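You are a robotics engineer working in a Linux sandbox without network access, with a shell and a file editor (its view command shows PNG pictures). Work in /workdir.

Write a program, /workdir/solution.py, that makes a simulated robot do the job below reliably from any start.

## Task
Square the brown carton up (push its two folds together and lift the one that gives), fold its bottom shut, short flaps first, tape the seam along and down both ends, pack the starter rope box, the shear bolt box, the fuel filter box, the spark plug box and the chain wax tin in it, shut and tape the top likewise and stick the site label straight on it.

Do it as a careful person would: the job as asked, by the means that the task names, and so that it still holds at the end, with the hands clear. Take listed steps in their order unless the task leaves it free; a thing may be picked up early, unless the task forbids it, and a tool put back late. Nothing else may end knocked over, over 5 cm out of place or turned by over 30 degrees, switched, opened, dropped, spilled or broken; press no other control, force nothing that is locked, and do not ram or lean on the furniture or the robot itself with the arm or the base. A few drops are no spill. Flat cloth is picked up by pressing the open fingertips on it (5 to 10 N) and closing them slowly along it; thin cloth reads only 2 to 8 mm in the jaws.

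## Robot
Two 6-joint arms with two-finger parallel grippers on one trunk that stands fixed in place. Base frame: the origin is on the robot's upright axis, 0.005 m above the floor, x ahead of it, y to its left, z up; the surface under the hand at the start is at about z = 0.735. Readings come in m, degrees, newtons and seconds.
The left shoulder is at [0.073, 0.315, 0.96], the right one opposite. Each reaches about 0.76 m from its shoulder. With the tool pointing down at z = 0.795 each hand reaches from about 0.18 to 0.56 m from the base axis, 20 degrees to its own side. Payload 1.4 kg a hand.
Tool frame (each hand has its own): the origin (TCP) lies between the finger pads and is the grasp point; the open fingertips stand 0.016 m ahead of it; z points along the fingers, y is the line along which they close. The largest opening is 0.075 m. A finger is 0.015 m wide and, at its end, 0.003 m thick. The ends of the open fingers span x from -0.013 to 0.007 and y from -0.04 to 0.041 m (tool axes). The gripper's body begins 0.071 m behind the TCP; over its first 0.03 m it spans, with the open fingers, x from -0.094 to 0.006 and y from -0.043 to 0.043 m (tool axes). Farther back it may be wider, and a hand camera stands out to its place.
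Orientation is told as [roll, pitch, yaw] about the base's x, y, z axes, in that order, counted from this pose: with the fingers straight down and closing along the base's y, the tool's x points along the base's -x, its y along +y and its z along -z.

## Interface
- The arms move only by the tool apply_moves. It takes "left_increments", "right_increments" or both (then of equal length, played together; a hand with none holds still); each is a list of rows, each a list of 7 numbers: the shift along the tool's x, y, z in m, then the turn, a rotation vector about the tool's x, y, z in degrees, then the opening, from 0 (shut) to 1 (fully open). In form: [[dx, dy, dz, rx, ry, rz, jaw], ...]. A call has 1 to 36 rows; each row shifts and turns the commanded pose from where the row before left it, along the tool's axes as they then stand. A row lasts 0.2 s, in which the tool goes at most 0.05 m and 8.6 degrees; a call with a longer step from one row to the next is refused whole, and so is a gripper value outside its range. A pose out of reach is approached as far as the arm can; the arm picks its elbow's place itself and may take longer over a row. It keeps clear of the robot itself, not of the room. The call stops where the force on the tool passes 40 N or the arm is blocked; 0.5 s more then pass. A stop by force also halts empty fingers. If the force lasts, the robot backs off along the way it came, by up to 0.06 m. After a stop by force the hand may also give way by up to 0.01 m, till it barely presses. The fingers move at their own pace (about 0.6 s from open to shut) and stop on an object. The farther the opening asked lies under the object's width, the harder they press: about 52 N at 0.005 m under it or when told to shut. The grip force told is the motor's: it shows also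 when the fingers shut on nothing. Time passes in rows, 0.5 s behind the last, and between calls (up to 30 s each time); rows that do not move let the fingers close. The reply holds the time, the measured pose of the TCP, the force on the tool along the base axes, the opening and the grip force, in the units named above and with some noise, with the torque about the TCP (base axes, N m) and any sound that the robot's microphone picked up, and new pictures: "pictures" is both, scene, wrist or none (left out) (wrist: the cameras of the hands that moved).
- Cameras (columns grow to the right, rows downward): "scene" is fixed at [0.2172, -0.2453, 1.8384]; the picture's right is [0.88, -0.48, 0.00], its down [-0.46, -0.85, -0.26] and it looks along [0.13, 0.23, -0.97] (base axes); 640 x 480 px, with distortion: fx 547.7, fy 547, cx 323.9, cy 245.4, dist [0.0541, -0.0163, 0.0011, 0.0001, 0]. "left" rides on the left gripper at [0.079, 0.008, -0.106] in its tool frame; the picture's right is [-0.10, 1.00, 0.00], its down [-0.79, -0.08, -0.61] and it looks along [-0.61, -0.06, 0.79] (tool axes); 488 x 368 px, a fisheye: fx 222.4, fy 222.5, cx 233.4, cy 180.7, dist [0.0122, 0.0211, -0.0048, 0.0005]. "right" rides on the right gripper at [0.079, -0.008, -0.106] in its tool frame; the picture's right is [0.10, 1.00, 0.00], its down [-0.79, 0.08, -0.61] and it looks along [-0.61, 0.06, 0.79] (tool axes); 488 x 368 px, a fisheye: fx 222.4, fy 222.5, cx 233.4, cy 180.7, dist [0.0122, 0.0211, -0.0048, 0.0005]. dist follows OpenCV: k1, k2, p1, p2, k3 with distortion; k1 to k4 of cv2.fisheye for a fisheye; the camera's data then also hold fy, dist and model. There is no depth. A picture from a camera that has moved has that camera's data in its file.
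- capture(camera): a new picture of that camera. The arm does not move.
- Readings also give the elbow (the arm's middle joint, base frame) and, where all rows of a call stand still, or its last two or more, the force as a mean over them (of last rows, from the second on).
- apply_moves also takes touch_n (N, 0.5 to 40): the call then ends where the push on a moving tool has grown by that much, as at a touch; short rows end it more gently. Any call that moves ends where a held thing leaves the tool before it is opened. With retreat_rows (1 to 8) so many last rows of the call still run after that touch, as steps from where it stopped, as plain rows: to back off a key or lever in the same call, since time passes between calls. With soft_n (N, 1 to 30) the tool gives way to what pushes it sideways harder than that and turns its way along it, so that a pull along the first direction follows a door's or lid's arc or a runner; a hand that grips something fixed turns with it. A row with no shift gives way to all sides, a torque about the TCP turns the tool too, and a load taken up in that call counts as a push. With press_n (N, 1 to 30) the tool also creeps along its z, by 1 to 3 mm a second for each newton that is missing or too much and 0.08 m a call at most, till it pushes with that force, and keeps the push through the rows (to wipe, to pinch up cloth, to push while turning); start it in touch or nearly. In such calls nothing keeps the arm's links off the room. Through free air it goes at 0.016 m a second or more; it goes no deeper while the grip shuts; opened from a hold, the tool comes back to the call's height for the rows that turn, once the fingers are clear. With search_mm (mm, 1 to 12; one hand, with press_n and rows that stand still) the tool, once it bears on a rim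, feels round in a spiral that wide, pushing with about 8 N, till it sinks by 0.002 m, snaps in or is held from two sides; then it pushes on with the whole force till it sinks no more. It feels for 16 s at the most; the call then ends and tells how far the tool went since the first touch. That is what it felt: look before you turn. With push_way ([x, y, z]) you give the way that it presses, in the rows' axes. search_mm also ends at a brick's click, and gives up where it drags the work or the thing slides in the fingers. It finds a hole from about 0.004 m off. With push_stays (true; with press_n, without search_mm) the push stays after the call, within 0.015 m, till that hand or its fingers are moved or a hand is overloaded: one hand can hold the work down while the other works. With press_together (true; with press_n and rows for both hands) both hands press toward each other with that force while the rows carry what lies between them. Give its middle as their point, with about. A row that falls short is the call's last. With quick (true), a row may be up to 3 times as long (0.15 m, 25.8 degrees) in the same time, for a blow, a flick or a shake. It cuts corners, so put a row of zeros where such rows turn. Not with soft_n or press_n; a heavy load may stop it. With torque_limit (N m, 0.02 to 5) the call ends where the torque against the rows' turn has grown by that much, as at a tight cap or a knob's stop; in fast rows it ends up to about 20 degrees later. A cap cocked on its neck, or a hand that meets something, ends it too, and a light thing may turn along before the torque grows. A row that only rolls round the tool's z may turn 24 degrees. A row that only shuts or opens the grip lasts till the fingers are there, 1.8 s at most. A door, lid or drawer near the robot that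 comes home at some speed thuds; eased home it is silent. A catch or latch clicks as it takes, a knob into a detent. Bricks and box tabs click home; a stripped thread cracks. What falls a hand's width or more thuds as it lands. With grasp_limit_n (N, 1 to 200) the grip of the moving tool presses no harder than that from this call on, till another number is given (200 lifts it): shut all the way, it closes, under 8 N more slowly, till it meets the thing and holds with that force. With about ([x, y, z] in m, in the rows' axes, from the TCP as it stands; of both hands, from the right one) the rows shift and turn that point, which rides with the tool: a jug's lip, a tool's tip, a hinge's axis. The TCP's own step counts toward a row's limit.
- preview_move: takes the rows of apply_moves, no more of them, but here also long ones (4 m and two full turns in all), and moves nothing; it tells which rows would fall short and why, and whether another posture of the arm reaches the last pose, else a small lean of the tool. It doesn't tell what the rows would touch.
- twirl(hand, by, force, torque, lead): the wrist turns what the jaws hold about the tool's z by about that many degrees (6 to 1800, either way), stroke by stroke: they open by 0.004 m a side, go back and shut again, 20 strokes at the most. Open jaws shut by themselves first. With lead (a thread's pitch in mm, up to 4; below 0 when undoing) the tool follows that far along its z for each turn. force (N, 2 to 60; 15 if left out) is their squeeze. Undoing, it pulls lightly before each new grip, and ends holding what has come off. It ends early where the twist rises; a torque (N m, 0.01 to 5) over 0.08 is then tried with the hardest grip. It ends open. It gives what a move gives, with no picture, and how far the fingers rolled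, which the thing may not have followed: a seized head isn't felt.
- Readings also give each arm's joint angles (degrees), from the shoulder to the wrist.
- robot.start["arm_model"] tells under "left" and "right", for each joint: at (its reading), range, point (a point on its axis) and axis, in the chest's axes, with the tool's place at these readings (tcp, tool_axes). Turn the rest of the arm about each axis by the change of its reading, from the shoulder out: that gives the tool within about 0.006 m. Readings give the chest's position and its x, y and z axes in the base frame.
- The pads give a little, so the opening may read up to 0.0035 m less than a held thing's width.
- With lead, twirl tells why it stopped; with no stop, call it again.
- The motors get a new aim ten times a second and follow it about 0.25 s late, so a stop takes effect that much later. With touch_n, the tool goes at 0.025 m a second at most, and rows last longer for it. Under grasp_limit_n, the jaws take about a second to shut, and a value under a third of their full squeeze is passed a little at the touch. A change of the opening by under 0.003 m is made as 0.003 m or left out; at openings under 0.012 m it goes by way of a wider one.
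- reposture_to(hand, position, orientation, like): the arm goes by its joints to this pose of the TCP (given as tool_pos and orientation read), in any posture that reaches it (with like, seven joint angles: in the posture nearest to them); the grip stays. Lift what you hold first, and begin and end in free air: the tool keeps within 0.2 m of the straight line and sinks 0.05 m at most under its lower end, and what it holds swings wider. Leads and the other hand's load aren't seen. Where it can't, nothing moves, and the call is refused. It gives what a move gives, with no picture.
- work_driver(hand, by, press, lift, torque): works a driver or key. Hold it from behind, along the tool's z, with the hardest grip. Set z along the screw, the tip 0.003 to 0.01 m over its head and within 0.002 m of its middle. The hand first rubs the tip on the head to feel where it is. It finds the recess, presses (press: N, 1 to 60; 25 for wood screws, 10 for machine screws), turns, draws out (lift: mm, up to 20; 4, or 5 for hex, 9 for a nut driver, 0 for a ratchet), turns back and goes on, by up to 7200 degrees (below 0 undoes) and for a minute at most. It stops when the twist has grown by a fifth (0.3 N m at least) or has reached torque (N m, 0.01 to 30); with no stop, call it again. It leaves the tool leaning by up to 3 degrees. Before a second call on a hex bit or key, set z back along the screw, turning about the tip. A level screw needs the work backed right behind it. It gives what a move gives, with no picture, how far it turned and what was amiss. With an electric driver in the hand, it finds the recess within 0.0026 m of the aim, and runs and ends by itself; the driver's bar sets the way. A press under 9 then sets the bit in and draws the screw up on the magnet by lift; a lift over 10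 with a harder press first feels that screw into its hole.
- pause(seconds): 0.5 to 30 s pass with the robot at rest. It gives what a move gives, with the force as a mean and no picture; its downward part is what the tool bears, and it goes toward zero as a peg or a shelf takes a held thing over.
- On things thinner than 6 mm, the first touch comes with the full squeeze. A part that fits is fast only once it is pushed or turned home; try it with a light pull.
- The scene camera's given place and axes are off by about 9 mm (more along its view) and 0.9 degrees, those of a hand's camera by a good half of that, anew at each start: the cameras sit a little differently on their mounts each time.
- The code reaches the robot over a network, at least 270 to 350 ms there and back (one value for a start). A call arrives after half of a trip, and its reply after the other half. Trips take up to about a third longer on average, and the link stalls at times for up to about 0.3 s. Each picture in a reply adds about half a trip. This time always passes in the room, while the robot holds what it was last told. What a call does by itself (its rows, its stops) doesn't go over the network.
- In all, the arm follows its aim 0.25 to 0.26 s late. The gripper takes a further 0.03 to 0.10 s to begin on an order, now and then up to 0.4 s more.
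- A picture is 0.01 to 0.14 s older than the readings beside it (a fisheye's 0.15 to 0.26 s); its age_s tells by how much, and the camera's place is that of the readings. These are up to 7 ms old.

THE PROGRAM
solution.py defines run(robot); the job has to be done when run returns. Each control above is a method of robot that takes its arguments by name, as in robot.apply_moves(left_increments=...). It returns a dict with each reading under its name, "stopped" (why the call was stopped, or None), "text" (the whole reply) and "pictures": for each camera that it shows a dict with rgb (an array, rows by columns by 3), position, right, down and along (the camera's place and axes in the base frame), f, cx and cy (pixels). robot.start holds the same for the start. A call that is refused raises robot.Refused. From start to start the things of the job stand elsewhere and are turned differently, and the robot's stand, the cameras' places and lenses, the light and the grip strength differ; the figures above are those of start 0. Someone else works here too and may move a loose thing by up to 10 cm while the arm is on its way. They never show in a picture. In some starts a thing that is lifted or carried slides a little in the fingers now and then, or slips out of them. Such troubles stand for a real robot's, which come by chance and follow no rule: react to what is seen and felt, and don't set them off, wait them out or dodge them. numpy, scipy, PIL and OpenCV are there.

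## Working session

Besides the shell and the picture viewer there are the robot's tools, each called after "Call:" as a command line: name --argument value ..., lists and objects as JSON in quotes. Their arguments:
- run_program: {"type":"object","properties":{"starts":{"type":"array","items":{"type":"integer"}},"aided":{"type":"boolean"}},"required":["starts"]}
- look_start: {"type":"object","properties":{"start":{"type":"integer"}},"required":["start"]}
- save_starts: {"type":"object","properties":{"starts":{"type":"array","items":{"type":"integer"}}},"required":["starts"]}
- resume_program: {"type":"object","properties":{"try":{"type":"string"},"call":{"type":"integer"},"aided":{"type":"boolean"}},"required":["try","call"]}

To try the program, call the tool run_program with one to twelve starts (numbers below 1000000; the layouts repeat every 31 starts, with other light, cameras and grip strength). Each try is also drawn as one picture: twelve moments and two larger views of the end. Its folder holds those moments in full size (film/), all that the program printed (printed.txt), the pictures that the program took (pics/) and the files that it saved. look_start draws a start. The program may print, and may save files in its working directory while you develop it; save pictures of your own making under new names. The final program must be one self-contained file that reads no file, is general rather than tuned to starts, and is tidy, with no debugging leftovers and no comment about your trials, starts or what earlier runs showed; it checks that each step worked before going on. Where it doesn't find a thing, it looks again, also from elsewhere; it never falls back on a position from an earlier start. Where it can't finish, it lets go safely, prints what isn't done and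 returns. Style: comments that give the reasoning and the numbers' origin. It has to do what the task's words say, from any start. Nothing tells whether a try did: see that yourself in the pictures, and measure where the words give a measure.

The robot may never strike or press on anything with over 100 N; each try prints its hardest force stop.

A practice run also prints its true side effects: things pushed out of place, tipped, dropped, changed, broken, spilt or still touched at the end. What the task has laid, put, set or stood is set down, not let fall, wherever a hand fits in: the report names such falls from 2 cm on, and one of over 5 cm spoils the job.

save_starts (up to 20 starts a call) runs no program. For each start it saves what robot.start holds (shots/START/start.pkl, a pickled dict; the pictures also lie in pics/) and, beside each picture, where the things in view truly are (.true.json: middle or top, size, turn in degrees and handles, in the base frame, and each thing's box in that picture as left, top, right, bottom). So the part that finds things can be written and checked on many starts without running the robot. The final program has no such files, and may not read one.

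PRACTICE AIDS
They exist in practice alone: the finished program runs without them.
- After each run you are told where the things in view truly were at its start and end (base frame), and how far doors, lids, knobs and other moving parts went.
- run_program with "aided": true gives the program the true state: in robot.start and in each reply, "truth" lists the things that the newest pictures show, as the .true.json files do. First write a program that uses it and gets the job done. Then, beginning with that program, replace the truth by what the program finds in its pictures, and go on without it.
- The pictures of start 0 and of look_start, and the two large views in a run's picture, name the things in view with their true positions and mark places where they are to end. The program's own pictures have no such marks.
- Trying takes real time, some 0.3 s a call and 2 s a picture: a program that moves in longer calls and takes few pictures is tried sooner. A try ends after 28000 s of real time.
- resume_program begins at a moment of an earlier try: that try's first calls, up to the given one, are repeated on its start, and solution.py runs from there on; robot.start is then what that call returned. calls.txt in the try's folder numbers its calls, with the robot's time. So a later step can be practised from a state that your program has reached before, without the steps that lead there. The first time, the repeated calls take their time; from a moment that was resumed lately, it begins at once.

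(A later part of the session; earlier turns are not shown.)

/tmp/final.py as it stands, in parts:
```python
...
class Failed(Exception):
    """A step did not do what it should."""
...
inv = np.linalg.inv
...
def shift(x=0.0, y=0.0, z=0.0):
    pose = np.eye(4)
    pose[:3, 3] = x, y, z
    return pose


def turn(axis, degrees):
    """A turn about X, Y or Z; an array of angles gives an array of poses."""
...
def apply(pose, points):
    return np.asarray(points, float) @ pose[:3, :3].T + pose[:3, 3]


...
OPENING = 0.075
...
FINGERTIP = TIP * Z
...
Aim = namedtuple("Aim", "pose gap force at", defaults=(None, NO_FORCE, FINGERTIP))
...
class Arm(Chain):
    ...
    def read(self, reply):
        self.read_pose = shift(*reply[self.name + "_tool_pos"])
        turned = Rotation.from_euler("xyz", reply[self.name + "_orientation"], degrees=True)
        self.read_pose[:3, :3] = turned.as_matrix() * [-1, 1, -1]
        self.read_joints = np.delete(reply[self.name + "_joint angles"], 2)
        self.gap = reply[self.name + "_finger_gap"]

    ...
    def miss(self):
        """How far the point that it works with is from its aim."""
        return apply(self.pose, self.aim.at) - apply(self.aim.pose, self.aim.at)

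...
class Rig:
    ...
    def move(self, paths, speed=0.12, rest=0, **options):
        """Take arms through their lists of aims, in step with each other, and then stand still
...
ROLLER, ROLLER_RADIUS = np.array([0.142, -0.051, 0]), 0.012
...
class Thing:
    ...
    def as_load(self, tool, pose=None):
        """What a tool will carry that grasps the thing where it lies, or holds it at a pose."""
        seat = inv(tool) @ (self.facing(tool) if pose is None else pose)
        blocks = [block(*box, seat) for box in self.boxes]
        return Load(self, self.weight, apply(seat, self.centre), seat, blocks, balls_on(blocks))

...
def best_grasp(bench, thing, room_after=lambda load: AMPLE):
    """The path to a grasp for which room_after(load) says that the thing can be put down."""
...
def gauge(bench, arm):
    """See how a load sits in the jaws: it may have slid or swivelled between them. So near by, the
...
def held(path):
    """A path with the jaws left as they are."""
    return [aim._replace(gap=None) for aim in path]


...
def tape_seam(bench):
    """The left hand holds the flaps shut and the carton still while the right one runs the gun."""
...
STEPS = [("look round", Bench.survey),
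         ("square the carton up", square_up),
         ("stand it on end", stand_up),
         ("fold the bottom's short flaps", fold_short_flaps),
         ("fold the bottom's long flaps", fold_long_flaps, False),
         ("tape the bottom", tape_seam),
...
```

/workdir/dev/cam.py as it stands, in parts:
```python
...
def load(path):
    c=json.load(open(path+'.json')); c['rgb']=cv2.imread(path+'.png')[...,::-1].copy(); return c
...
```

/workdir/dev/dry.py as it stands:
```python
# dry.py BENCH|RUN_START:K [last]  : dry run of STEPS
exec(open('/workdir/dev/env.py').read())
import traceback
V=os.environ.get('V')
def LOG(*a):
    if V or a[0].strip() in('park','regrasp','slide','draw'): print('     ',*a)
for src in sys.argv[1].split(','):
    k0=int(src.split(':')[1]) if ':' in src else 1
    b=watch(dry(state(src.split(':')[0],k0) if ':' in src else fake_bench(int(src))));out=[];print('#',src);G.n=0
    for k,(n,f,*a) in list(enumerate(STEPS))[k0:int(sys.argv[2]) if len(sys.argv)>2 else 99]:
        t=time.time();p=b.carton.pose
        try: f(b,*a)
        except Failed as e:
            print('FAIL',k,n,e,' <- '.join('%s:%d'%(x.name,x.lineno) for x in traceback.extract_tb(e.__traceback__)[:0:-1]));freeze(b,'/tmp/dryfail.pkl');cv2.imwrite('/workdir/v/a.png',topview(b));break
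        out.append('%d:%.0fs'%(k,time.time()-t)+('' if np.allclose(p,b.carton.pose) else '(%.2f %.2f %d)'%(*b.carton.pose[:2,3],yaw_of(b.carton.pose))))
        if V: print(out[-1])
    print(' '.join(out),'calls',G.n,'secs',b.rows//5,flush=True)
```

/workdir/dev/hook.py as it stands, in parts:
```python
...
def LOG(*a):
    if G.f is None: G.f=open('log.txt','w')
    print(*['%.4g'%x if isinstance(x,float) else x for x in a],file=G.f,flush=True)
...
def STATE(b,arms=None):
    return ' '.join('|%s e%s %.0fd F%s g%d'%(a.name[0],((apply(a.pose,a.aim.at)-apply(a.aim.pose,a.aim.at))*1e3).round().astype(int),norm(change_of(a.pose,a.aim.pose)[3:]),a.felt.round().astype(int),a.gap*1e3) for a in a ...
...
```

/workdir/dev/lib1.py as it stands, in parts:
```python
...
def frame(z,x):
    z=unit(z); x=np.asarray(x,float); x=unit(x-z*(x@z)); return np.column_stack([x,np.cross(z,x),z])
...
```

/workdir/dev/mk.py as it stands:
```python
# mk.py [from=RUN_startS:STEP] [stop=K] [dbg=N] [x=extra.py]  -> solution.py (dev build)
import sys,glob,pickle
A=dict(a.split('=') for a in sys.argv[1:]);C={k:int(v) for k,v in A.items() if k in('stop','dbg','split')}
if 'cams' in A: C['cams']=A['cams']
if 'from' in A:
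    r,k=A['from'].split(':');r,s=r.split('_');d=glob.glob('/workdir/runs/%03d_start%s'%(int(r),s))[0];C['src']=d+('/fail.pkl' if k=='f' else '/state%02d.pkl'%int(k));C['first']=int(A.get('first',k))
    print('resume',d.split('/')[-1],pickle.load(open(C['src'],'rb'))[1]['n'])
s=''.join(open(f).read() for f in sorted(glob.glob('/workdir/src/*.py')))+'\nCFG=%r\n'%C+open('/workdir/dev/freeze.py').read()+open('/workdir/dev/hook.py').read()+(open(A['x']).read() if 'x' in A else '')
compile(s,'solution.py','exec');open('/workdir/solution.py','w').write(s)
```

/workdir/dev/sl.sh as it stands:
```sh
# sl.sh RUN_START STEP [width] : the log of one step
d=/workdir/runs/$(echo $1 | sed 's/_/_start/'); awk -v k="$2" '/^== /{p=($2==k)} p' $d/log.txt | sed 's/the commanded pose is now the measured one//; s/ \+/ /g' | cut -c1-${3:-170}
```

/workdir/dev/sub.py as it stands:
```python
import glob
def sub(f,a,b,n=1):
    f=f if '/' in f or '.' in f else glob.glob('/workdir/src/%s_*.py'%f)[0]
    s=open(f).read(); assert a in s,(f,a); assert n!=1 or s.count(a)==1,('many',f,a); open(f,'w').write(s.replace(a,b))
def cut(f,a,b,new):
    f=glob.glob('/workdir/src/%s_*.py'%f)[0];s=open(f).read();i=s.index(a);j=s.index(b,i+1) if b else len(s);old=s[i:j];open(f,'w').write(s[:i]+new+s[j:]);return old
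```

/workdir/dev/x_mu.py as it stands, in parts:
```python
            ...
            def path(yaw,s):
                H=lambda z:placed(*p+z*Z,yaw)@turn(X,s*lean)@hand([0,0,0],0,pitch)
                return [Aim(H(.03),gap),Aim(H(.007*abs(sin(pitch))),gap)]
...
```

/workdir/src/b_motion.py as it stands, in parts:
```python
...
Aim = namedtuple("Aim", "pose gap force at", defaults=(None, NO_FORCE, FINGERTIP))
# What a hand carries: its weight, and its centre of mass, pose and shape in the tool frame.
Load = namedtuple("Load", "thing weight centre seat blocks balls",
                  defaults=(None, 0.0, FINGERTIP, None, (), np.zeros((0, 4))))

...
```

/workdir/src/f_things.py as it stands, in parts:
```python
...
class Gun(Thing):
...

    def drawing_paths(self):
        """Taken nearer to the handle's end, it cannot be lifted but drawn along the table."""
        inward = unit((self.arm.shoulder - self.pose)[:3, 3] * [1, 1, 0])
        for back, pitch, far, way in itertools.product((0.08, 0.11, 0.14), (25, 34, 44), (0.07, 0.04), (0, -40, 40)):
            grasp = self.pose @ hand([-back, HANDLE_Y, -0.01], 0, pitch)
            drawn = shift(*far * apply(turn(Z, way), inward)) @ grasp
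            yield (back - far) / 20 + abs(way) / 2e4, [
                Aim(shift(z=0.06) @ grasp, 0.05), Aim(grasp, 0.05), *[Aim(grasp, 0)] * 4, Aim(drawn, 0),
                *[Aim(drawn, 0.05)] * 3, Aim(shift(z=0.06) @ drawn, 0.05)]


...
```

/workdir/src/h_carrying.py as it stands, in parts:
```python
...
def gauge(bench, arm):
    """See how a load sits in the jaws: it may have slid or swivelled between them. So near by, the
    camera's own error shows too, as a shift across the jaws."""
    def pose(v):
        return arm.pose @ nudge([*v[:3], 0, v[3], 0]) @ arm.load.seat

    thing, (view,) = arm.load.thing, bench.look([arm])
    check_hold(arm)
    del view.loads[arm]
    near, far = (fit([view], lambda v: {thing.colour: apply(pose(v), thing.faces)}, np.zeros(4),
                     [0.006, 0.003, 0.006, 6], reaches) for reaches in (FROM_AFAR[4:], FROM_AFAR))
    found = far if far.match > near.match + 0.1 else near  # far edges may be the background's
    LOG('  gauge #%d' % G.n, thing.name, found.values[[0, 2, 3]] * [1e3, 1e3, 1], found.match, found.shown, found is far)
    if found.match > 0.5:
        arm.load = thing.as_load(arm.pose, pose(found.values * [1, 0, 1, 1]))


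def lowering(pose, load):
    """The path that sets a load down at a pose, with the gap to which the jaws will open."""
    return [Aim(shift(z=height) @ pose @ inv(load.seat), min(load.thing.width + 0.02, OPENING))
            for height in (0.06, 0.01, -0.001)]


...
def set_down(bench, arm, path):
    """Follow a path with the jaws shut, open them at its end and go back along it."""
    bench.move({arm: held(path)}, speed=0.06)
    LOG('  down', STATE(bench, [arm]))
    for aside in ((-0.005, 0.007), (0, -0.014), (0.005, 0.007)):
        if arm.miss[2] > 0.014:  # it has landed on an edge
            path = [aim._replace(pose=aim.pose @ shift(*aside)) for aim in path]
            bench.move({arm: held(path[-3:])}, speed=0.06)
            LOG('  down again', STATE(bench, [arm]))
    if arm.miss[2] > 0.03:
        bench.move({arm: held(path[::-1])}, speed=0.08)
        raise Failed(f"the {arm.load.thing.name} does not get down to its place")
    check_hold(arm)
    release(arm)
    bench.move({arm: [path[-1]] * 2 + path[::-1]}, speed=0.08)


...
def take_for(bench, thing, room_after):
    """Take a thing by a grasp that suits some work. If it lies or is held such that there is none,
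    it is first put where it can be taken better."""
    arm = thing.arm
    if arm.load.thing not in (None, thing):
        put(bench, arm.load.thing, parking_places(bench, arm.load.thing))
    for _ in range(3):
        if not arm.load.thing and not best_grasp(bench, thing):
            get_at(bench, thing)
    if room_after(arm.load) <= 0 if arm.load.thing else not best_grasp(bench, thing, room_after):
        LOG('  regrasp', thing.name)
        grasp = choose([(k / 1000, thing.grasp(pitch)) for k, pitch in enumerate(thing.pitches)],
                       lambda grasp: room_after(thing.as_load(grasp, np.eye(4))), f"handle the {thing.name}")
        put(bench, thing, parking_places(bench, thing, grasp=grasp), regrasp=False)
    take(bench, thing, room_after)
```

```bash
cd /workdir && cp -r src /tmp/src_bak25 && grep -n "gauge(\|lowering(" src/*.py && grep -n "Load(" src/*.py && python3 - <<'E'
exec(open('/workdir/dev/sub.py').read())
sub('b','''# What a hand carries: its weight, and its centre of mass, pose and shape in the tool frame.
Load = namedtuple("Load", "thing weight centre seat blocks balls",
                  defaults=(None, 0.0, FINGERTIP, None, (), np.zeros((0, 4))))''','''# What a hand carries: its weight, and its centre of mass, pose and shape in the tool frame. If it
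# droops, the hand is still that far from its place when the load first touches the table.
Load = namedtuple("Load", "thing weight centre seat blocks balls droop",
                  defaults=(None, 0.0, FINGERTIP, None, (), np.zeros((0, 4)), np.zeros(3)))''')
sub('f','''    def drawing_paths(self):
        """Taken nearer to the handle's end''','''    def drooping(self, load):
        """The same load with its head sunk by up to 45 degrees. Put down, it swivels back."""
        fan = [self.as_load(np.eye(4), turn(Y, angle) @ load.seat) for angle in (0, 22, 45)]
        return load._replace(blocks=sum((each.blocks for each in fan), []),
                             balls=np.vstack([each.balls for each in fan]),
                             droop=ROLLER - apply(inv(load.seat) @ fan[-1].seat, ROLLER))

    def drawing_paths(self):
        """Taken nearer to the handle's end''')
sub('h','''    if found.match > 0.5:
        arm.load = thing.as_load''','''    if thing is bench.gun and (found.match < 0.35 or found.values[3] > 12):  # too far to work with
        arm.load = thing.drooping(arm.load)
        raise Failed("the tape gun has swivelled in the jaws")
    if found.match > 0.5:
        arm.load = thing.as_load''')
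sub('h','''    return [Aim(shift(z=height) @ pose @ inv(load.seat), min(load.thing.width + 0.02, OPENING))
            for height in (0.06, 0.01, -0.001)]''','''    return [Aim(pose @ shift(*above) @ inv(load.seat), min(load.thing.width + 0.02, OPENING))
            for above in (0.06 * Z + load.droop, 0.01 * Z, -0.001 * Z)]''')
sub('h','''    if room_after(arm.load) <= 0 if arm.load.thing else not best_grasp(bench, thing, room_after):
''','''    suits = room_after(arm.load) > 0 if arm.load.thing else best_grasp(bench, thing, room_after)
    if arm.load.droop.any() or not suits:
''')
E
python3 dev/mk.py from=158_221:f first=15 dbg=0; V=1 python3 dev/dry.py 158_221:15 16 2>&1 | tail -20
```

```text
src/h_carrying.py:92:def gauge(bench, arm):
src/h_carrying.py:109:def lowering(pose, load):
src/h_carrying.py:157:        return rate(places, lambda pose: room(arm, lowering(pose, load), blocks, load))
src/h_carrying.py:160:    path = lowering(needed(best_place(arm.load).option, f"put the {thing.name} down"), arm.load)
src/l_taping.py:141:    gauge(bench, right)
src/l_taping.py:196:    homeward = swept_by(gun.arm, lowering(gun.home, load), load)
src/m_packing.py:63:        gauge(bench, arm)
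src/b_motion.py:32:        self.load = Load()
src/d_shapes.py:92:def arm_balls(frames, gap, load=Load()):
src/f_things.py:40:        return Load(self, self.weight, apply(seat, self.centre), seat, blocks, balls_on(blocks))
src/h_carrying.py:51:    arm.load = Load()
src/j_spots.py:8:Need = namedtuple("Need", "arm options load", defaults=(Load(),))
src/n_label.py:45:            for spare in [room(bench.left, peeling_path(bench.label, grip), blocks, Load())] if spare > 0]
src/n_label.py:62:        spare, beside = room(left, lay, blocks, Load()), swept_by(left, lay[4:5], Load())
src/n_label.py:88:        left.load = Load(seat=inv(grip), blocks=hanging, balls=balls_on(hanging))
src/n_label.py:97:    left.load, bench.label_place = Load(), place
resume 158_start221 317
# 158_221:15
        take tape gun 
         shut (15, 43, 11)  
         start 2 False  
         far_wall 2 False  
         onto_top 2 False  
         first_part 2 False  
         along 2 False  
         to_edge 2 False  
         round_edge 2 False  
         near_wall 2 False  
         cut 2 True  
         away 2 False  
        seam [72 72]
        tab #24 [72 72]
        tab #25 [72 72]
15:5s
15:5s calls 25 secs 85
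```

Call:
resume_program --try "158_start221" --call 317 --aided true

```text
start 221: the program ran to its end; ended at 1428 s after 112 calls; force stops 0; side effects: none; picture: runs/159_start221/film.png
truly, at the start (base frame, m): brown carton middle [0.389, -0.015, 0.739], turned -109.0 degrees; starter rope box middle [0.534, 0.338, 0.749], turned 88.0 degrees; brown carton inside top [0.347, -0.001, 0.816], turned -109.0 degrees; shear bolt box middle [0.333, 0.441, 0.752], turned 163.0 degrees; fuel filter box middle [0.401, 0.171, 0.756], turned 179.0 degrees; spark plug box middle [0.4, 0.297, 0.75], turned 26.0 degrees; chain wax tin middle [0.383, -0.511, 0.755], turned -23.0 degrees; site label middle [0.534, 0.197, 0.812], turned -83.0 degrees; red tape gun middle [0.451, -0.324, 0.766], turned -2.0 degrees; brown carton right top flap middle [0.41, -0.218, 0.742], turned to -0.0 degrees (shut 90.0, open 0.0); brown carton right wall middle [0.33, -0.191, 0.742], turned to 2.0 degrees (shut 90.0, open 0.0); brown carton back top flap middle [0.425, -0.186, 0.748], turned to 0.0 degrees (shut 90.0, open 0.0); brown carton back wall middle [0.341, -0.157, 0.748], turned to 178.0 degrees (shut 90.0, open 0.0); brown carton right bottom flap middle [0.249, -0.164, 0.742], turned to -0.0 degrees (shut 90.0, open 0.0); brown carton back bottom flap middle [0.257, -0.129, 0.748], turned to 0.0 degrees (shut 90.0, open 0.0)
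truly, at the end (base frame, m): brown carton middle [0.435, 0.027, 0.79], turned 8.0 degrees; site label middle [0.478, -0.012, 0.842], turned -83.0 degrees; red tape gun middle [0.449, -0.322, 0.766], turned -1.0 degrees
truly, parts that move: brown carton right top flap turns from 90 (shut) to 0 (open) degrees: -0 at the start, -8.1 to 158.2 on the way, 94.6 at the end; brown carton right wall turns from 90 (shut) to 0 (open) degrees: 2 at the start, 2 to 135 on the way, 91.8 at the end; brown carton back top flap turns from 90 (shut) to 0 (open) degrees: 0 at the start, -0.9 to 90.5 on the way, 90.4 at the end; brown carton back wall turns from 90 (shut) to 0 (open) degrees: 178 at the start, 45 to 178 on the way, 88.2 at the end; brown carton right bottom flap turns from 90 (shut) to 0 (open) degrees: -0 at the start, -0 to 158.9 on the way, 89.7 at the end; brown carton back bottom flap turns from 90 (shut) to 0 (open) degrees: 0 at the start, -7.9 to 90.5 on the way, 90 at the end; brown carton left bottom flap turns from 90 (shut) to 0 (open) degrees: 0 at the start, 0 to 160.1 on the way, 89.7 at the end; brown carton left wall turns from 90 (shut) to 0 (open) degrees: 2 at the start, 2 to 135 on the way, 91.8 at the end
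Once more, since the tape gun does not get down to its place.
Once more, since the tape gun does not get down to its place.
Once more, since the tape gun does not get down to its place.
```

```bash
cd /workdir && sh dev/sl.sh 159_221 15 170 | head -60; ls runs/159_start221/views | tr '\n' ' '
```

```text
== 15 tape the top #317 t=0 cpu=1
 spot [ 0.44 -0.075] 18 0.015 
 down |r e[42 -5 57] 12d F[-1 0 1] g21
 down again |r e[34 -6 50] 10d F[-5 0 2] g21
 down again |r e[29 -3 43] 8d F[-3 2 2] g21
 down again |r e[31 -5 44] 9d F[-1 -1 1] g21
 FAILED #323 the tape gun does not get down to its place
 spot [ 0.44 -0.075] 18 0.015 
 down |r e[31 -3 44] 8d F[ 2 -1 2] g21
 down again |r e[28 -4 42] 8d F[-3 1 1] g21
 down again |r e[23 -2 37] 7d F[2 0 0] g21
 down again |r e[25 -4 38] 7d F[-4 0 1] g21
 FAILED #331 the tape gun does not get down to its place
 spot [ 0.44 -0.075] 18 0.015 
 down |r e[25 -2 37] 7d F[-2 0 2] g21
 down again |r e[21 -4 35] 6d F[0 0 0] g21
 down again |r e[20 -2 35] 6d F[ 1 0 -1] g21
 down again |r e[22 -3 36] 6d F[-2 0 2] g21
 FAILED #339 the tape gun does not get down to its place
 became 0.9489
 fit #343 carton [ 0.415 -0.054] [178 89 59 95 69 106] m0.96 739 d[0 0 0] btf=53 fbf=90 ftf=53 lbf=89 ltf=95 lw=91 rtf=94 brown=[0.425, 0.022] -1
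 spot [ 0.44 -0.05] 18 0.015 
 down |r e[21 -1 33] 6d F[ 0 -1 0] g21
 down again |r e[17 -2 29] 5d F[2 0 1] g21
 down again |r e[15 -2 27] 5d F[-1 -1 0] g21
 down again |r e[16 -2 27] 5d F[-1 0 0] g21
 fit #350 tape gun [ 0.669 -0.341] [-3] m0.86 494 d[ 6 -4 0] 
 fit #352 carton NO [ 0.44 -0.055] [179 89 56 95 65 105] m0.40 834 d[25 -1 1] bbf=90 btf=53 fbf=90 ftf=53 lbf=89 ltf=95 lw=91 rtf=94 brown=[0.425, 0.022] -1
 fit #352 carton NO [ 0.44 -0.055] [179 89 56 95 65 105] m0.40 834 d[25 -1 1] bbf=90 btf=53 fbf=90 ftf=53 lbf=89 ltf=95 lw=91 rtf=94 brown=[0.425, 0.022] -1
 fit #352 carton NO [ 0.44 -0.055] [179 89 56 95 65 105] m0.40 834 d[25 -1 1] bbf=90 btf=53 fbf=90 ftf=53 lbf=89 ltf=95 lw=91 rtf=94 brown=[0.425, 0.022] -1
 fit #356 carton [ 0.414 -0.056] [179 89 57 95 65 106] m0.94 1260 d[-1 -2 1] bbf=90 btf=53 fbf=90 ftf=53 lbf=89 ltf=95 lw=91 rtf=94 brown=[0.425, 0.022] -1
 fit #359 carton [ 0.435 -0.05 ] [-172 89 57 95 57 106] m0.99 638 d[ -5 0 -10] bbf=90 btf=53 fbf=90 ftf=53 lbf=89 ltf=95 lw=91 rtf=94 brown=[0.435, 0.027] 8
 spot [ 0.435 -0.05 ] 8 0.004999 here
 fit #361 tape gun [ 0.667 -0.342] [-3] m0.73 571 d[-2 -1 0] 
 take tape gun |r e[-6 0 4] 1d F[-3 0 2] g21
 fit #367 carton [ 0.437 -0.051] [-171 89 60 95 68 106] m0.74 1049 d[ 2 -1 0] btf=53 ftf=53 lbf=89 ltf=95 lw=91 rtf=94 brown=[0.435, 0.027] 8
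 gauge #368 tape gun [ 0.098 -0.509 1.937] 0.7838 289.5 False
 shut (15, 43, 11) |l e[ 0 -5 -1] 0d F[ 0 0 23] g41 bbf=90 btf=90 ftf=90 lbf=89 ltf=95 lw=91 brown=[0.435, 0.027] 8
 start 1 False |r e[2 1 7] 1d F[ 6 0 -4] g21 lw=91 brown=[0.435, 0.027] 8
 far_wall 1 False |r e[-5 0 -1] 1d F[ 7 1 -2] g21 lw=91 brown=[0.435, 0.027] 8
 onto_top 1 False |r e[-10 -1 -3] 2d F[ 3 -1 2] g21 lw=91 brown=[0.435, 0.027] 8
 first_part 1 False |r e[ 1 1 15] 2d F[ 1 0 -3] g21 lw=91 brown=[0.435, 0.027] 8
 along 5 False |r e[-1 -3 2] 2d F[ 3 -1 6] g21 tf=94 brown=[0.435, 0.027] 8
 to_edge 0 False |r e[-6 2 1] 1d F[ 0 0 -5] g21 tf=95 brown=[0.435, 0.027] 8
 round_edge 0 False |r e[-8 -1 -3] 2d F[-2 0 -3] g21 tf=95 brown=[0.435, 0.027] 8
 near_wall 1 False |r e[-1 3 7] 0d F[-5 -2 -2] g21 tf=95 brown=[0.435, 0.027] 8
 tab_end 1 False |r e[0 3 8] 1d F[-4 -2 -2] g21 tf=95 brown=[0.435, 0.027] 8
 cut 2 True |r e[-3 13 14] 2d F[-8 -1 -2] g21 tf=95 brown=[0.435, 0.027] 8
 away 0 False |r e[-5 2 4] 1d F[-1 0 -7] g21 tf=95 brown=[0.435, 0.027] 8
 fit #386 carton [ 0.437 -0.048] [-172 90 90 90 90 90] m0.87 877 d[ 0 3 -1] btf=90 fbf=90 ftf=90 ltf=95 lw=91 rtf=95 brown=[0.435, 0.027] 8
 seam [-22 -31 -31 -28 -25 -11 8 33 62 79 83]
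 fit #388 carton [ 0.438 -0.032] [18 89 90 90 90 90] m0.56 579 d[ 0 16 10] btf=90 ftf=90 rbf=89 rtf=95 brown=[0.435, 0.027] 8
 tab #388 [33 37]
 fit #390 carton [ 0.435 -0.048] [ 7 90 90 90 90 90] m0.69 703 d[-2 0 -1] btf=90 fbf=90 ftf=90 lbf=89 ltf=95 lw=91 brown=[0.435, 0.027] 8
 tab #390 [70 65]
343_left.pkl 350_right.pkl 352_left.pkl 352_right.pkl 356_left.pkl 356_right.pkl 359_left.pkl 359_right.pkl 361_right.pkl 367_left.pkl 367_right.pkl 368_right.pkl 386_left.pkl 388_left.pkl 390_left.pkl 394_right.pkl 396_left.pkl 398_left.pkl 399_left.pkl 406_left.pkl 408_right.pkl 411_left.pkl 411_right.pkl 419_left.pkl 419_right.pkl 422_left.pkl 422_right.pkl 428_left.pkl 428_right.pkl 
```

View /workdir/runs/159_start221/film.png

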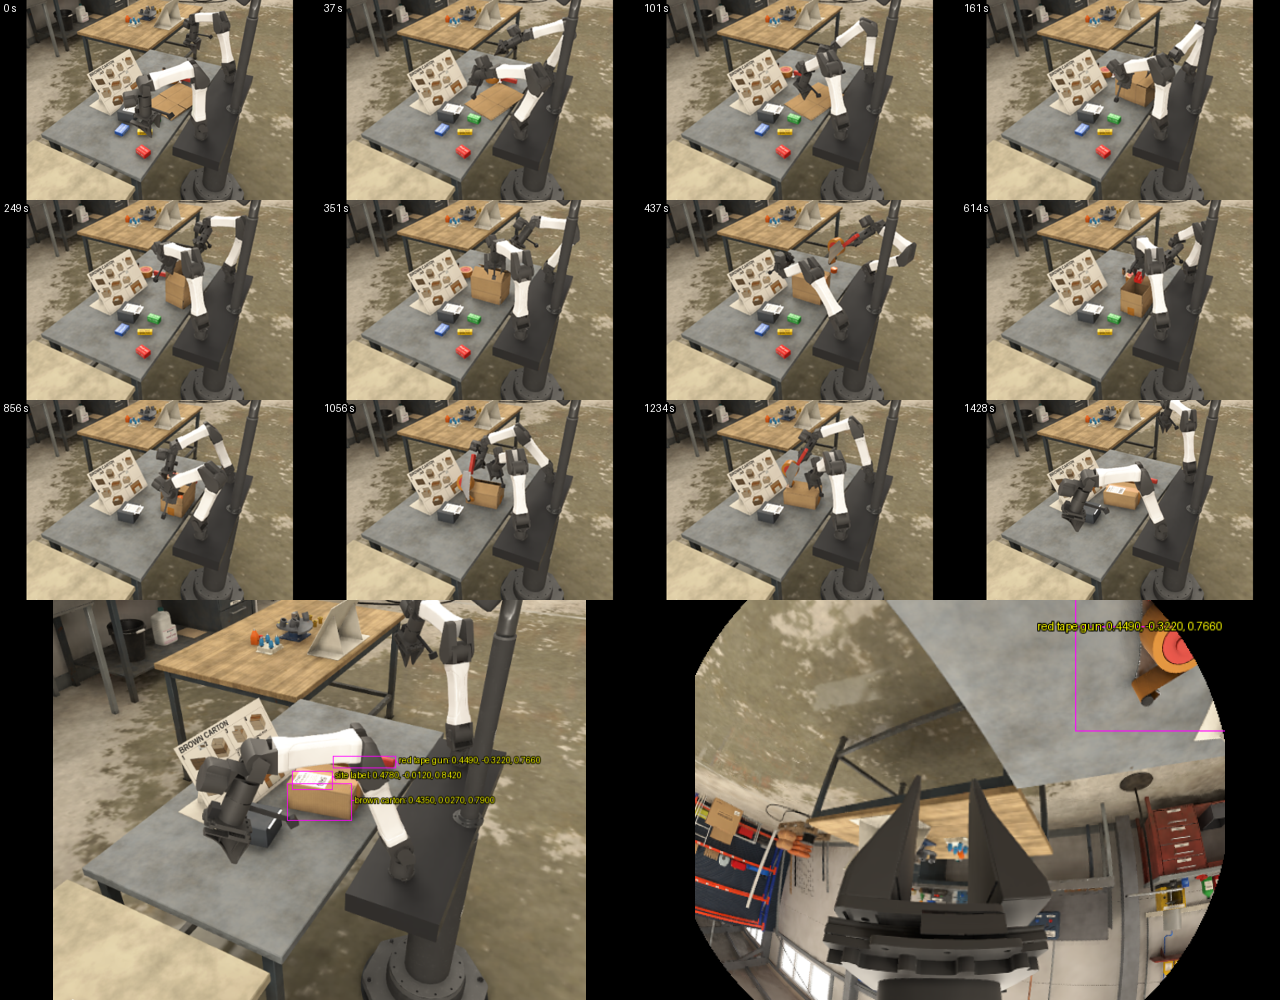

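```bash
cd /workdir && python3 - <<'E'
exec(open('/workdir/dev/sub.py').read())
sub('h','''    bench.move({arm: held(path)}, speed=0.06)
    LOG('  down', STATE(bench, [arm]))
''','''    bench.move({arm: held(path)}, speed=0.06)
    if arm.load.droop.any():  # it takes about 5 N on the roller to swivel the tape gun back
        LOG('  touch', STATE(bench, [arm]))
        bench.move({arm: [Aim(path[-1].pose, None, -7 * Z, apply(arm.load.seat, ROLLER))] * 10 + held(path[-1:])})
    LOG('  down', STATE(bench, [arm]))
''')
sub('f','''"""The same load with its head sunk by up to 45 degrees. Put down, it swivels back."""''','''"""The same load with its head sunk by anything up to 45 degrees."""''')
E
sed -n 1,200p dev/mk.py; sed -n 34,120p dev/hook.py
```

```text
# mk.py [from=RUN_startS:STEP] [stop=K] [dbg=N] [x=extra.py]  -> solution.py (dev build)
import sys,glob,pickle
A=dict(a.split('=') for a in sys.argv[1:]);C={k:int(v) for k,v in A.items() if k in('stop','dbg','split')}
if 'cams' in A: C['cams']=A['cams']
if 'from' in A:
    r,k=A['from'].split(':');r,s=r.split('_');d=glob.glob('/workdir/runs/%03d_start%s'%(int(r),s))[0];C['src']=d+('/fail.pkl' if k=='f' else '/state%02d.pkl'%int(k));C['first']=int(A.get('first',k))
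    print('resume',d.split('/')[-1],pickle.load(open(C['src'],'rb'))[1]['n'])
s=''.join(open(f).read() for f in sorted(glob.glob('/workdir/src/*.py')))+'\nCFG=%r\n'%C+open('/workdir/dev/freeze.py').read()+open('/workdir/dev/hook.py').read()+(open(A['x']).read() if 'x' in A else '')
compile(s,'solution.py','exec');open('/workdir/solution.py','w').write(s)
    if not n or speed>.2 or L<=n: return _move(s,paths,speed,rest,**k)
    h=''
    for i in range(0,L,n):
        r=_move(s,{a:p[i:i+n] or p[-1:] for a,p in paths.items()},speed,rest*(i+n>=L),**k);h+=r['heard'];DBG('%d/%d'%(min(i+n,L),L))
    return dict(r,heard=h)
Rig.move=_mv
_vinit=View.__init__
def _vi(s,*a):
    _vinit(s,*a);s.n=G.n;os.makedirs('views',exist_ok=True)
    pickle.dump(dict(s.__dict__,arm=s.arm.name,loads={a.name:tuple(x)[1:] for a,x in s.loads.items()},states={a.name:x for a,x in s.states.items()}),open('views/%03d_%s.pkl'%(G.n,s.arm.name),'wb'))
View.__init__=_vi
_acc=Thing.accept
def _ac(s,f):
    old=s.pose;r=_acc(s,f)
    if G.n>18 or not r: LOG('  fit #%d'%G.n,s.name,'' if r else 'NO',f.values[:2],np.round(f.values[2:]).astype(int),'m%.2f %d'%(f.match,f.shown),'' if old is None else 'd%s'%np.round(np.r_[(f.values[:2]-old[:2,3])*1e3,wrap(f.values[2]-yaw_of(old))]).astype(int),TRUE() if s.name=='carton' else '')
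    return r
Thing.accept=_ac
_finit=Failed.__init__
def _fi(s,*a):
    _finit(s,*a);LOG('  FAILED #%d'%G.n,*a);G.lost=getattr(G,'lost',0)+('nowhere' in a[0])
    if G.lost>1: raise KeyError('lost')
Failed.__init__=_fi
def run(robot):
    import traceback
    first=0;src=CFG.get('src')
    if src:
        class R0: start=pickle.load(open('/workdir/shots/0/start.pkl','rb'))
        b=Bench(R0);b.robot=robot;m=thaw(b,src);G.n=m['n'];first=CFG['first'];G.truth=m.get('truth',{})
    else: b=Bench(robot)
    G.b=b
    try:
        for k,(name,step,*ar) in enumerate(STEPS):
            if k<first: continue
            freeze(b,'state%02d.pkl'%k,n=G.n,truth=G.truth)
            if k>=CFG.get('stop',99): break
            LOG('== %d %s #%d t=%.0f cpu=%.0f'%(k,name,G.n,G.t,time.process_time()));persist(step,b,*ar)
        else: freeze(b,'state%02d.pkl'%(k+1),n=G.n,truth=G.truth)
        if 'extra' in globals(): extra(b);freeze(b,'state99.pkl',n=G.n,truth=G.truth)
        LOG('== END #%d t=%.0f'%(G.n,G.t))
    except Exception as e:
        LOG(traceback.format_exc() if not isinstance(e,Failed) and getattr(G,"lost",0)<2 else ' <- '.join('%s:%d'%(x.name,x.lineno) for x in traceback.extract_tb(e.__traceback__)[::-1]));freeze(b,'fail.pkl',n=G.n,truth=G.truth);print('FAIL',e)
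        CFG['dbg']=9;DBG('fail')
def peek(b,arm,P,ways):
    for yaw,pitch,d in ways:
        aim=Aim(hand(P,yaw,pitch)@turn(Y,-20)@shift(z=-d)@turn(Y,20)@shift(*FINGERTIP-arm.mount[:3,3]),0)
        if room(arm,[aim],b.obstacles()+b.other_arm(arm))>.005: b.travel({arm:aim});b.look([arm]);LOG('peek',G.n,yaw,pitch,d);return
    LOG('no peek')
def INSIDE(b):
    if 'brown carton' not in G.truth: return ''
    c=G.truth['brown carton'];F=placed(*c['centre'][:2],0,c['yaw'])@shift(y=-.077);F=F@turn(Z,180*(F[0,1]<0));z=.96-b.left.shoulder[2,3]
    return ' '.join('%s%s y%d t%s;'%(g.name.split()[1],(apply(inv(F),np.array(t['centre'])-z*Z)*1e3).round().astype(int),wrap(t['yaw']-c['yaw'],180),t.get('tilt','')) for g in b.goods for t in [G.seen.get(g.name)] if t and norm(np.array(t['centre'][:2])-F[:2,3])<.13)
```

```bash
cd /workdir && cat > /tmp/x.py <<'E'
import sys
_first=[1]
def tape_seam2(b):
    if _first:
        _first.pop(); gauge(b,b.right)
    tape_seam(b)
STEPS[15]=("tape the top",tape_seam2)
E
python3 dev/mk.py from=158_221:f first=15 stop=17 dbg=0 x=/tmp/x.py
```

```text
resume 158_start221 317
```

Call:
resume_program --try "158_start221" --call 317 --aided true

```text
start 221: the program ran to its end; ended at 1264 s after 55 calls; force stops 0; side effects: none; picture: runs/160_start221/film.png
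truly, at the start (base frame, m): brown carton middle [0.389, -0.015, 0.739], turned -109.0 degrees; starter rope box middle [0.534, 0.338, 0.749], turned 88.0 degrees; brown carton inside top [0.347, -0.001, 0.816], turned -109.0 degrees; shear bolt box middle [0.333, 0.441, 0.752], turned 163.0 degrees; fuel filter box middle [0.401, 0.171, 0.756], turned 179.0 degrees; spark plug box middle [0.4, 0.297, 0.75], turned 26.0 degrees; chain wax tin middle [0.383, -0.511, 0.755], turned -23.0 degrees; site label middle [0.534, 0.197, 0.812], turned -83.0 degrees; red tape gun middle [0.451, -0.324, 0.766], turned -2.0 degrees; brown carton right top flap middle [0.41, -0.218, 0.742], turned to -0.0 degrees (shut 90.0, open 0.0); brown carton right wall middle [0.33, -0.191, 0.742], turned to 2.0 degrees (shut 90.0, open 0.0); brown carton back top flap middle [0.425, -0.186, 0.748], turned to 0.0 degrees (shut 90.0, open 0.0); brown carton back wall middle [0.341, -0.157, 0.748], turned to 178.0 degrees (shut 90.0, open 0.0); brown carton right bottom flap middle [0.249, -0.164, 0.742], turned to -0.0 degrees (shut 90.0, open 0.0); brown carton back bottom flap middle [0.257, -0.129, 0.748], turned to 0.0 degrees (shut 90.0, open 0.0)
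truly, at the end (base frame, m): brown carton middle [0.436, 0.003, 0.79], turned 9.0 degrees; site label middle [0.534, 0.197, 0.812], turned -83.0 degrees; red tape gun middle [0.452, -0.325, 0.766], turned -1.0 degrees; brown carton left top flap middle [0.373, -0.086, 0.833], turned to 95.6 degrees (shut 90.0, open 0.0); brown carton left wall middle [0.336, -0.091, 0.79], turned to 91.8 degrees (shut 90.0, open 0.0); brown carton front top flap middle [0.442, -0.034, 0.84], turned to 90.5 degrees (shut 90.0, open 0.0); brown carton back top flap middle [0.45, -0.111, 0.84], turned to 90.5 degrees (shut 90.0, open 0.0); brown carton back wall middle [0.456, -0.149, 0.79], turned to 88.2 degrees (shut 90.0, open 0.0); label feeder middle [0.56, 0.2, 0.775], turned -83.0 degrees
truly, parts that move: brown carton right top flap turns from 90 (shut) to 0 (open) degrees: -0 at the start, -0 to 94.6 on the way, 94.6 at the end; brown carton right wall turns from 90 (shut) to 0 (open) degrees: 2 at the start, 2 to 91.8 on the way, 91.8 at the end; brown carton back top flap turns from 90 (shut) to 0 (open) degrees: 0 at the start, 0 to 90.5 on the way, 90.5 at the end; brown carton back wall turns from 90 (shut) to 0 (open) degrees: 178 at the start, 88.1 to 178 on the way, 88.2 at the end; brown carton right bottom flap turns from 90 (shut) to 0 (open) degrees: -0 at the start, -0 to 89.7 on the way, 89.7 at the end; brown carton back bottom flap turns from 90 (shut) to 0 (open) degrees: 0 at the start, 0 to 90 on the way, 90 at the end; brown carton left top flap turns from 90 (shut) to 0 (open) degrees: 95.6 at the start, 95.6 to 95.6 on the way, 95.6 at the end; brown carton front top flap turns from 90 (shut) to 0 (open) degrees: 53.3 at the start, 53.3 to 90.5 on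 the way, 90.5 at the end
Once more, since the tape gun has swivelled in the jaws.
Once more, since a move ended early (stopped in row 33 (right hand): the held thing left the tool; the commanded pose is now the measured one).
```

```bash
cd /workdir && sh dev/sl.sh 160_221 15 120 | head -24; sh dev/sl.sh 158_212 15 150 | head -24
```

```text
== 15 tape the top #317 t=0 cpu=0
 gauge #318 tape gun [0.92 0.712 4.861] 0.1556 326.3 False
 FAILED #318 the tape gun has swivelled in the jaws
 spot [ 0.44 -0.075] 18 0.015 
 regrasp tape gun
 touch |r e[ 32 -12 34] 9d F[-2 0 3] g21
 down |r e[18 -7 20] 5d F[ 1 1 -2] g21
 down again |r e[14 -5 18] 4d F[-1 1 2] g21
 down again |r e[14 -6 18] 4d F[-1 0 1] g21
 !! #326 {'stopped': 'stopped in row 33 (right hand): the held thing left the tool; '} |l e[ 2 -2 -1] 0d F[-1 2 0] g42 |
 FAILED #328 a move ended early (stopped in row 33 (right hand): the held thing left the tool; )
 fit #331 tape gun [ 0.537 -0.428] [8] m0.76 967 d[-30 -12 20] 
 spot [ 0.44 -0.075] 18 0.015 
 fit #333 carton [ 0.412 -0.055] [-181 89 57 95 57 106] m0.84 669 d[-15 10 -7] btf=53 ftf=53 lbf=89 ltf=95 lw=91 rtf=94 
 fit #335 carton [ 0.413 -0.055] [179 89 57 95 58 106] m0.82 613 d[1 0 0] btf=53 ftf=53 ltf=95 lw=91 rtf=94 brown=[0.425
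 fit #337 carton [ 0.438 -0.073] [-171 89 57 95 57 106] m0.92 624 d[-2 2 -9] bbf=90 btf=53 ftf=53 lbf=89 ltf=95 lw=91 rt
 spot [ 0.438 -0.073] 9 0.004856 here
 fit #339 tape gun [ 0.539 -0.428] [9] m0.76 562 d[ 2 -1 0] 
 take tape gun |r e[-2 1 -1] 0d F[0 0 2] g21
 fit #345 carton [ 0.44 -0.075] [-170 89 59 95 59 106] m0.85 1038 d[ 2 -2 0] btf=53 fbf=90 ftf=53 lbf=89 ltf=95 lw=91 rb
 gauge #346 tape gun [0.416 0.569 0.461] 0.9064 274.9 False
 shut (15, 48, 11) |l e[-4 -3 -1] 1d F[ 0 1 21] g41 btf=90 fbf=90 ftf=90 lbf=89 ltf=95 lw=91 rbf=89 rtf=94 brown=[0.436,
 start 1 False |r e[5 0 2] 1d F[ 4 1 -3] g21 tf=94 brown=[0.436, 0.003] 9
 far_wall 1 False |r e[-2 -2 -5] 1d F[ 5 1 -4] g21 tf=94 brown=[0.436, 0.003] 9
== 15 tape the top #286 t=1012 cpu=133
 fit #288 tape gun [ 0.55 -0.373] [2] m0.72 548 d[-4 -1 0] 
 take tape gun |r e[-2 1 3] 0d F[ 1 -1 2] g21
 fit #294 carton [ 0.455 -0.118] [-175 89 54 96 54 96] m0.83 1092 d[ 2 -3 0] btf=52 ftf=52 lbf=89 ltf=92 lw=90 rtf=98 brown=[0.455, -0.043] 5
 gauge #295 tape gun [-1.058 2.114 1.248] 0.9139 265.7 False
 shut (12, 43, 8) |l e[-8 -2 -2] 1d F[ 1 1 20] g34 btf=90 fbf=90 ftf=90 lbf=89 ltf=95 lw=90 brown=[0.455, -0.043] 5
 start 1 False |r e[8 2 1] 2d F[ 4 2 -4] g22 w=90 brown=[0.455, -0.043] 5
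 far_wall 1 False |r e[-2 1 -1] 1d F[ 2 1 -4] g21 w=90 brown=[0.455, -0.043] 5
 onto_top 1 False |r e[-9 -1 -7] 2d F[-3 1 -1] g21 w=90 brown=[0.455, -0.043] 5
 first_part 1 False |r e[ 6 1 13] 2d F[-5 1 -5] g21 w=90 brown=[0.455, -0.043] 5
 along 4 False |r e[ 3 -3 2] 1d F[1 0 6] g21 f=98 brown=[0.455, -0.043] 5
 to_edge 0 False |r e[ 3 -1 7] 1d F[ 1 1 -4] g21 f=98 brown=[0.455, -0.043] 5
 round_edge 0 False |r e[-2 1 3] 1d F[ 0 -2 -3] g21 f=98 brown=[0.455, -0.043] 5
 round_edge 0 False |r e[10 -1 7] 2d F[ 0 0 -3] g21 f=98 brown=[0.455, -0.043] 5
 round_edge 0 False |r e[15 -2 12] 4d F[ 0 1 -3] g21 f=98 brown=[0.455, -0.043] 5
 near_wall 1 False |r e[ 9 30 47] 9d F[-11 -1 6] g21 f=98 brown=[0.455, -0.043] 5
 FAILED #308 the tape gun is held up
 fit #313 carton [ 0.475 -0.105] [-167 90 90 90 90 90] m0.72 920 d[19 13 8] btf=90 ftf=90 lbf=89 ltf=95 lw=90 rtf=98 brown=[0.463, -0.032] 13
 fit #315 carton [ 0.475 -0.105] [-167 90 90 90 90 90] m0.68 985 d[0 0 0] btf=90 ftf=90 lbf=89 ltf=95 lw=90 rtf=98 brown=[0.463, -0.032] 13
 gauge #316 tape gun [ 0.68 0.062 -7.489] 0.6425 165.8 False
 shut (18, 48, 14) |l e[-20 6 -4] 4d F[-3 3 22] g34 btf=90 fbf=90 ftf=90 lbf=89 ltf=95 lw=90 brown=[0.463, -0.032] 13
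 start 1 False |r e[3 3 7] 1d F[ 5 2 -2] g21 =90 brown=[0.463, -0.032] 13
 far_wall 1 False |r e[-3 -2 -3] 1d F[ 6 -1 -3] g21 =90 brown=[0.463, -0.032] 13
 onto_top 1 False |r e[-7 -2 -7] 2d F[-2 2 0] g21 =90 brown=[0.463, -0.032] 13
```

```bash
cd /workdir && python3 - <<'E'
exec(open('/workdir/dev/sub.py').read())
sub('h','''    if arm.load.droop.any():  # it takes about 5 N on the roller to swivel the tape gun back
        LOG('  touch', STATE(bench, [arm]))
        bench.move({arm: [Aim(path[-1].pose, None, -7 * Z, apply(arm.load.seat, ROLLER))] * 10 + held(path[-1:])})
''','''    if droops := arm.load.droop.any():  # it takes over 5 N on the roller to swivel the tape gun back
        LOG('  touch', STATE(bench, [arm]))
        bench.move({arm: [Aim(path[-1].pose, None, -8 * Z, apply(arm.load.seat, ROLLER))] * 10 + held(path[-1:])})
''')
sub('h','''        if arm.miss[2] > 0.014:  # it has landed on an edge''','''        if arm.miss[2] > 0.014 and not droops:  # it has landed on an edge''')
E
python3 dev/mk.py from=158_221:f first=15 stop=16 dbg=0 x=/tmp/x.py
```

```text
resume 158_start221 317
```

Call:
resume_program --try "158_start221" --call 317 --aided true

```text
start 221: the program ran to its end; ended at 1246 s after 55 calls; force stops 0; side effects: sp gun is still touched; picture: runs/161_start221/film.png
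truly, at the start (base frame, m): brown carton middle [0.389, -0.015, 0.739], turned -109.0 degrees; starter rope box middle [0.534, 0.338, 0.749], turned 88.0 degrees; brown carton inside top [0.347, -0.001, 0.816], turned -109.0 degrees; shear bolt box middle [0.333, 0.441, 0.752], turned 163.0 degrees; fuel filter box middle [0.401, 0.171, 0.756], turned 179.0 degrees; spark plug box middle [0.4, 0.297, 0.75], turned 26.0 degrees; chain wax tin middle [0.383, -0.511, 0.755], turned -23.0 degrees; site label middle [0.534, 0.197, 0.812], turned -83.0 degrees; red tape gun middle [0.451, -0.324, 0.766], turned -2.0 degrees; brown carton right top flap middle [0.41, -0.218, 0.742], turned to -0.0 degrees (shut 90.0, open 0.0); brown carton right wall middle [0.33, -0.191, 0.742], turned to 2.0 degrees (shut 90.0, open 0.0); brown carton back top flap middle [0.425, -0.186, 0.748], turned to 0.0 degrees (shut 90.0, open 0.0); brown carton back wall middle [0.341, -0.157, 0.748], turned to 178.0 degrees (shut 90.0, open 0.0); brown carton right bottom flap middle [0.249, -0.164, 0.742], turned to -0.0 degrees (shut 90.0, open 0.0); brown carton back bottom flap middle [0.257, -0.129, 0.748], turned to 0.0 degrees (shut 90.0, open 0.0)
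truly, at the end (base frame, m): brown carton middle [0.437, 0.005, 0.79], turned 7.0 degrees; site label middle [0.534, 0.197, 0.812], turned -83.0 degrees; red tape gun middle [0.296, -0.172, 1.051], turned -12.0 degrees; brown carton left top flap middle [0.37, -0.081, 0.833], turned to 95.6 degrees (shut 90.0, open 0.0); brown carton left wall middle [0.332, -0.084, 0.79], turned to 91.8 degrees (shut 90.0, open 0.0); brown carton front top flap middle [0.441, -0.033, 0.84], turned to 90.5 degrees (shut 90.0, open 0.0); brown carton back top flap middle [0.445, -0.11, 0.84], turned to 90.5 degrees (shut 90.0, open 0.0); brown carton back wall middle [0.45, -0.148, 0.79], turned to 88.2 degrees (shut 90.0, open 0.0); label feeder middle [0.56, 0.2, 0.775], turned -83.0 degrees; leaflet middle [0.749, 0.025, 0.87], turned -97.0 degrees
truly, parts that move: brown carton right top flap turns from 90 (shut) to 0 (open) degrees: -0 at the start, -0 to 94.6 on the way, 94.6 at the end; brown carton right wall turns from 90 (shut) to 0 (open) degrees: 2 at the start, 2 to 91.8 on the way, 91.8 at the end; brown carton back top flap turns from 90 (shut) to 0 (open) degrees: 0 at the start, 0 to 90.5 on the way, 90.5 at the end; brown carton back wall turns from 90 (shut) to 0 (open) degrees: 178 at the start, 88.1 to 178 on the way, 88.2 at the end; brown carton right bottom flap turns from 90 (shut) to 0 (open) degrees: -0 at the start, -0 to 89.7 on the way, 89.7 at the end; brown carton back bottom flap turns from 90 (shut) to 0 (open) degrees: 0 at the start, 0 to 90 on the way, 90 at the end; brown carton left top flap turns from 90 (shut) to 0 (open) degrees: 95.6 at the start, 95.6 to 95.6 on the way, 95.6 at the end; brown carton front top flap turns from 90 (shut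) to 0 (open) degrees: 53.3 at the start, 53.3 to 90.5 on the way, 90.5 at the end
Once more, since the tape gun has swivelled in the jaws.
```

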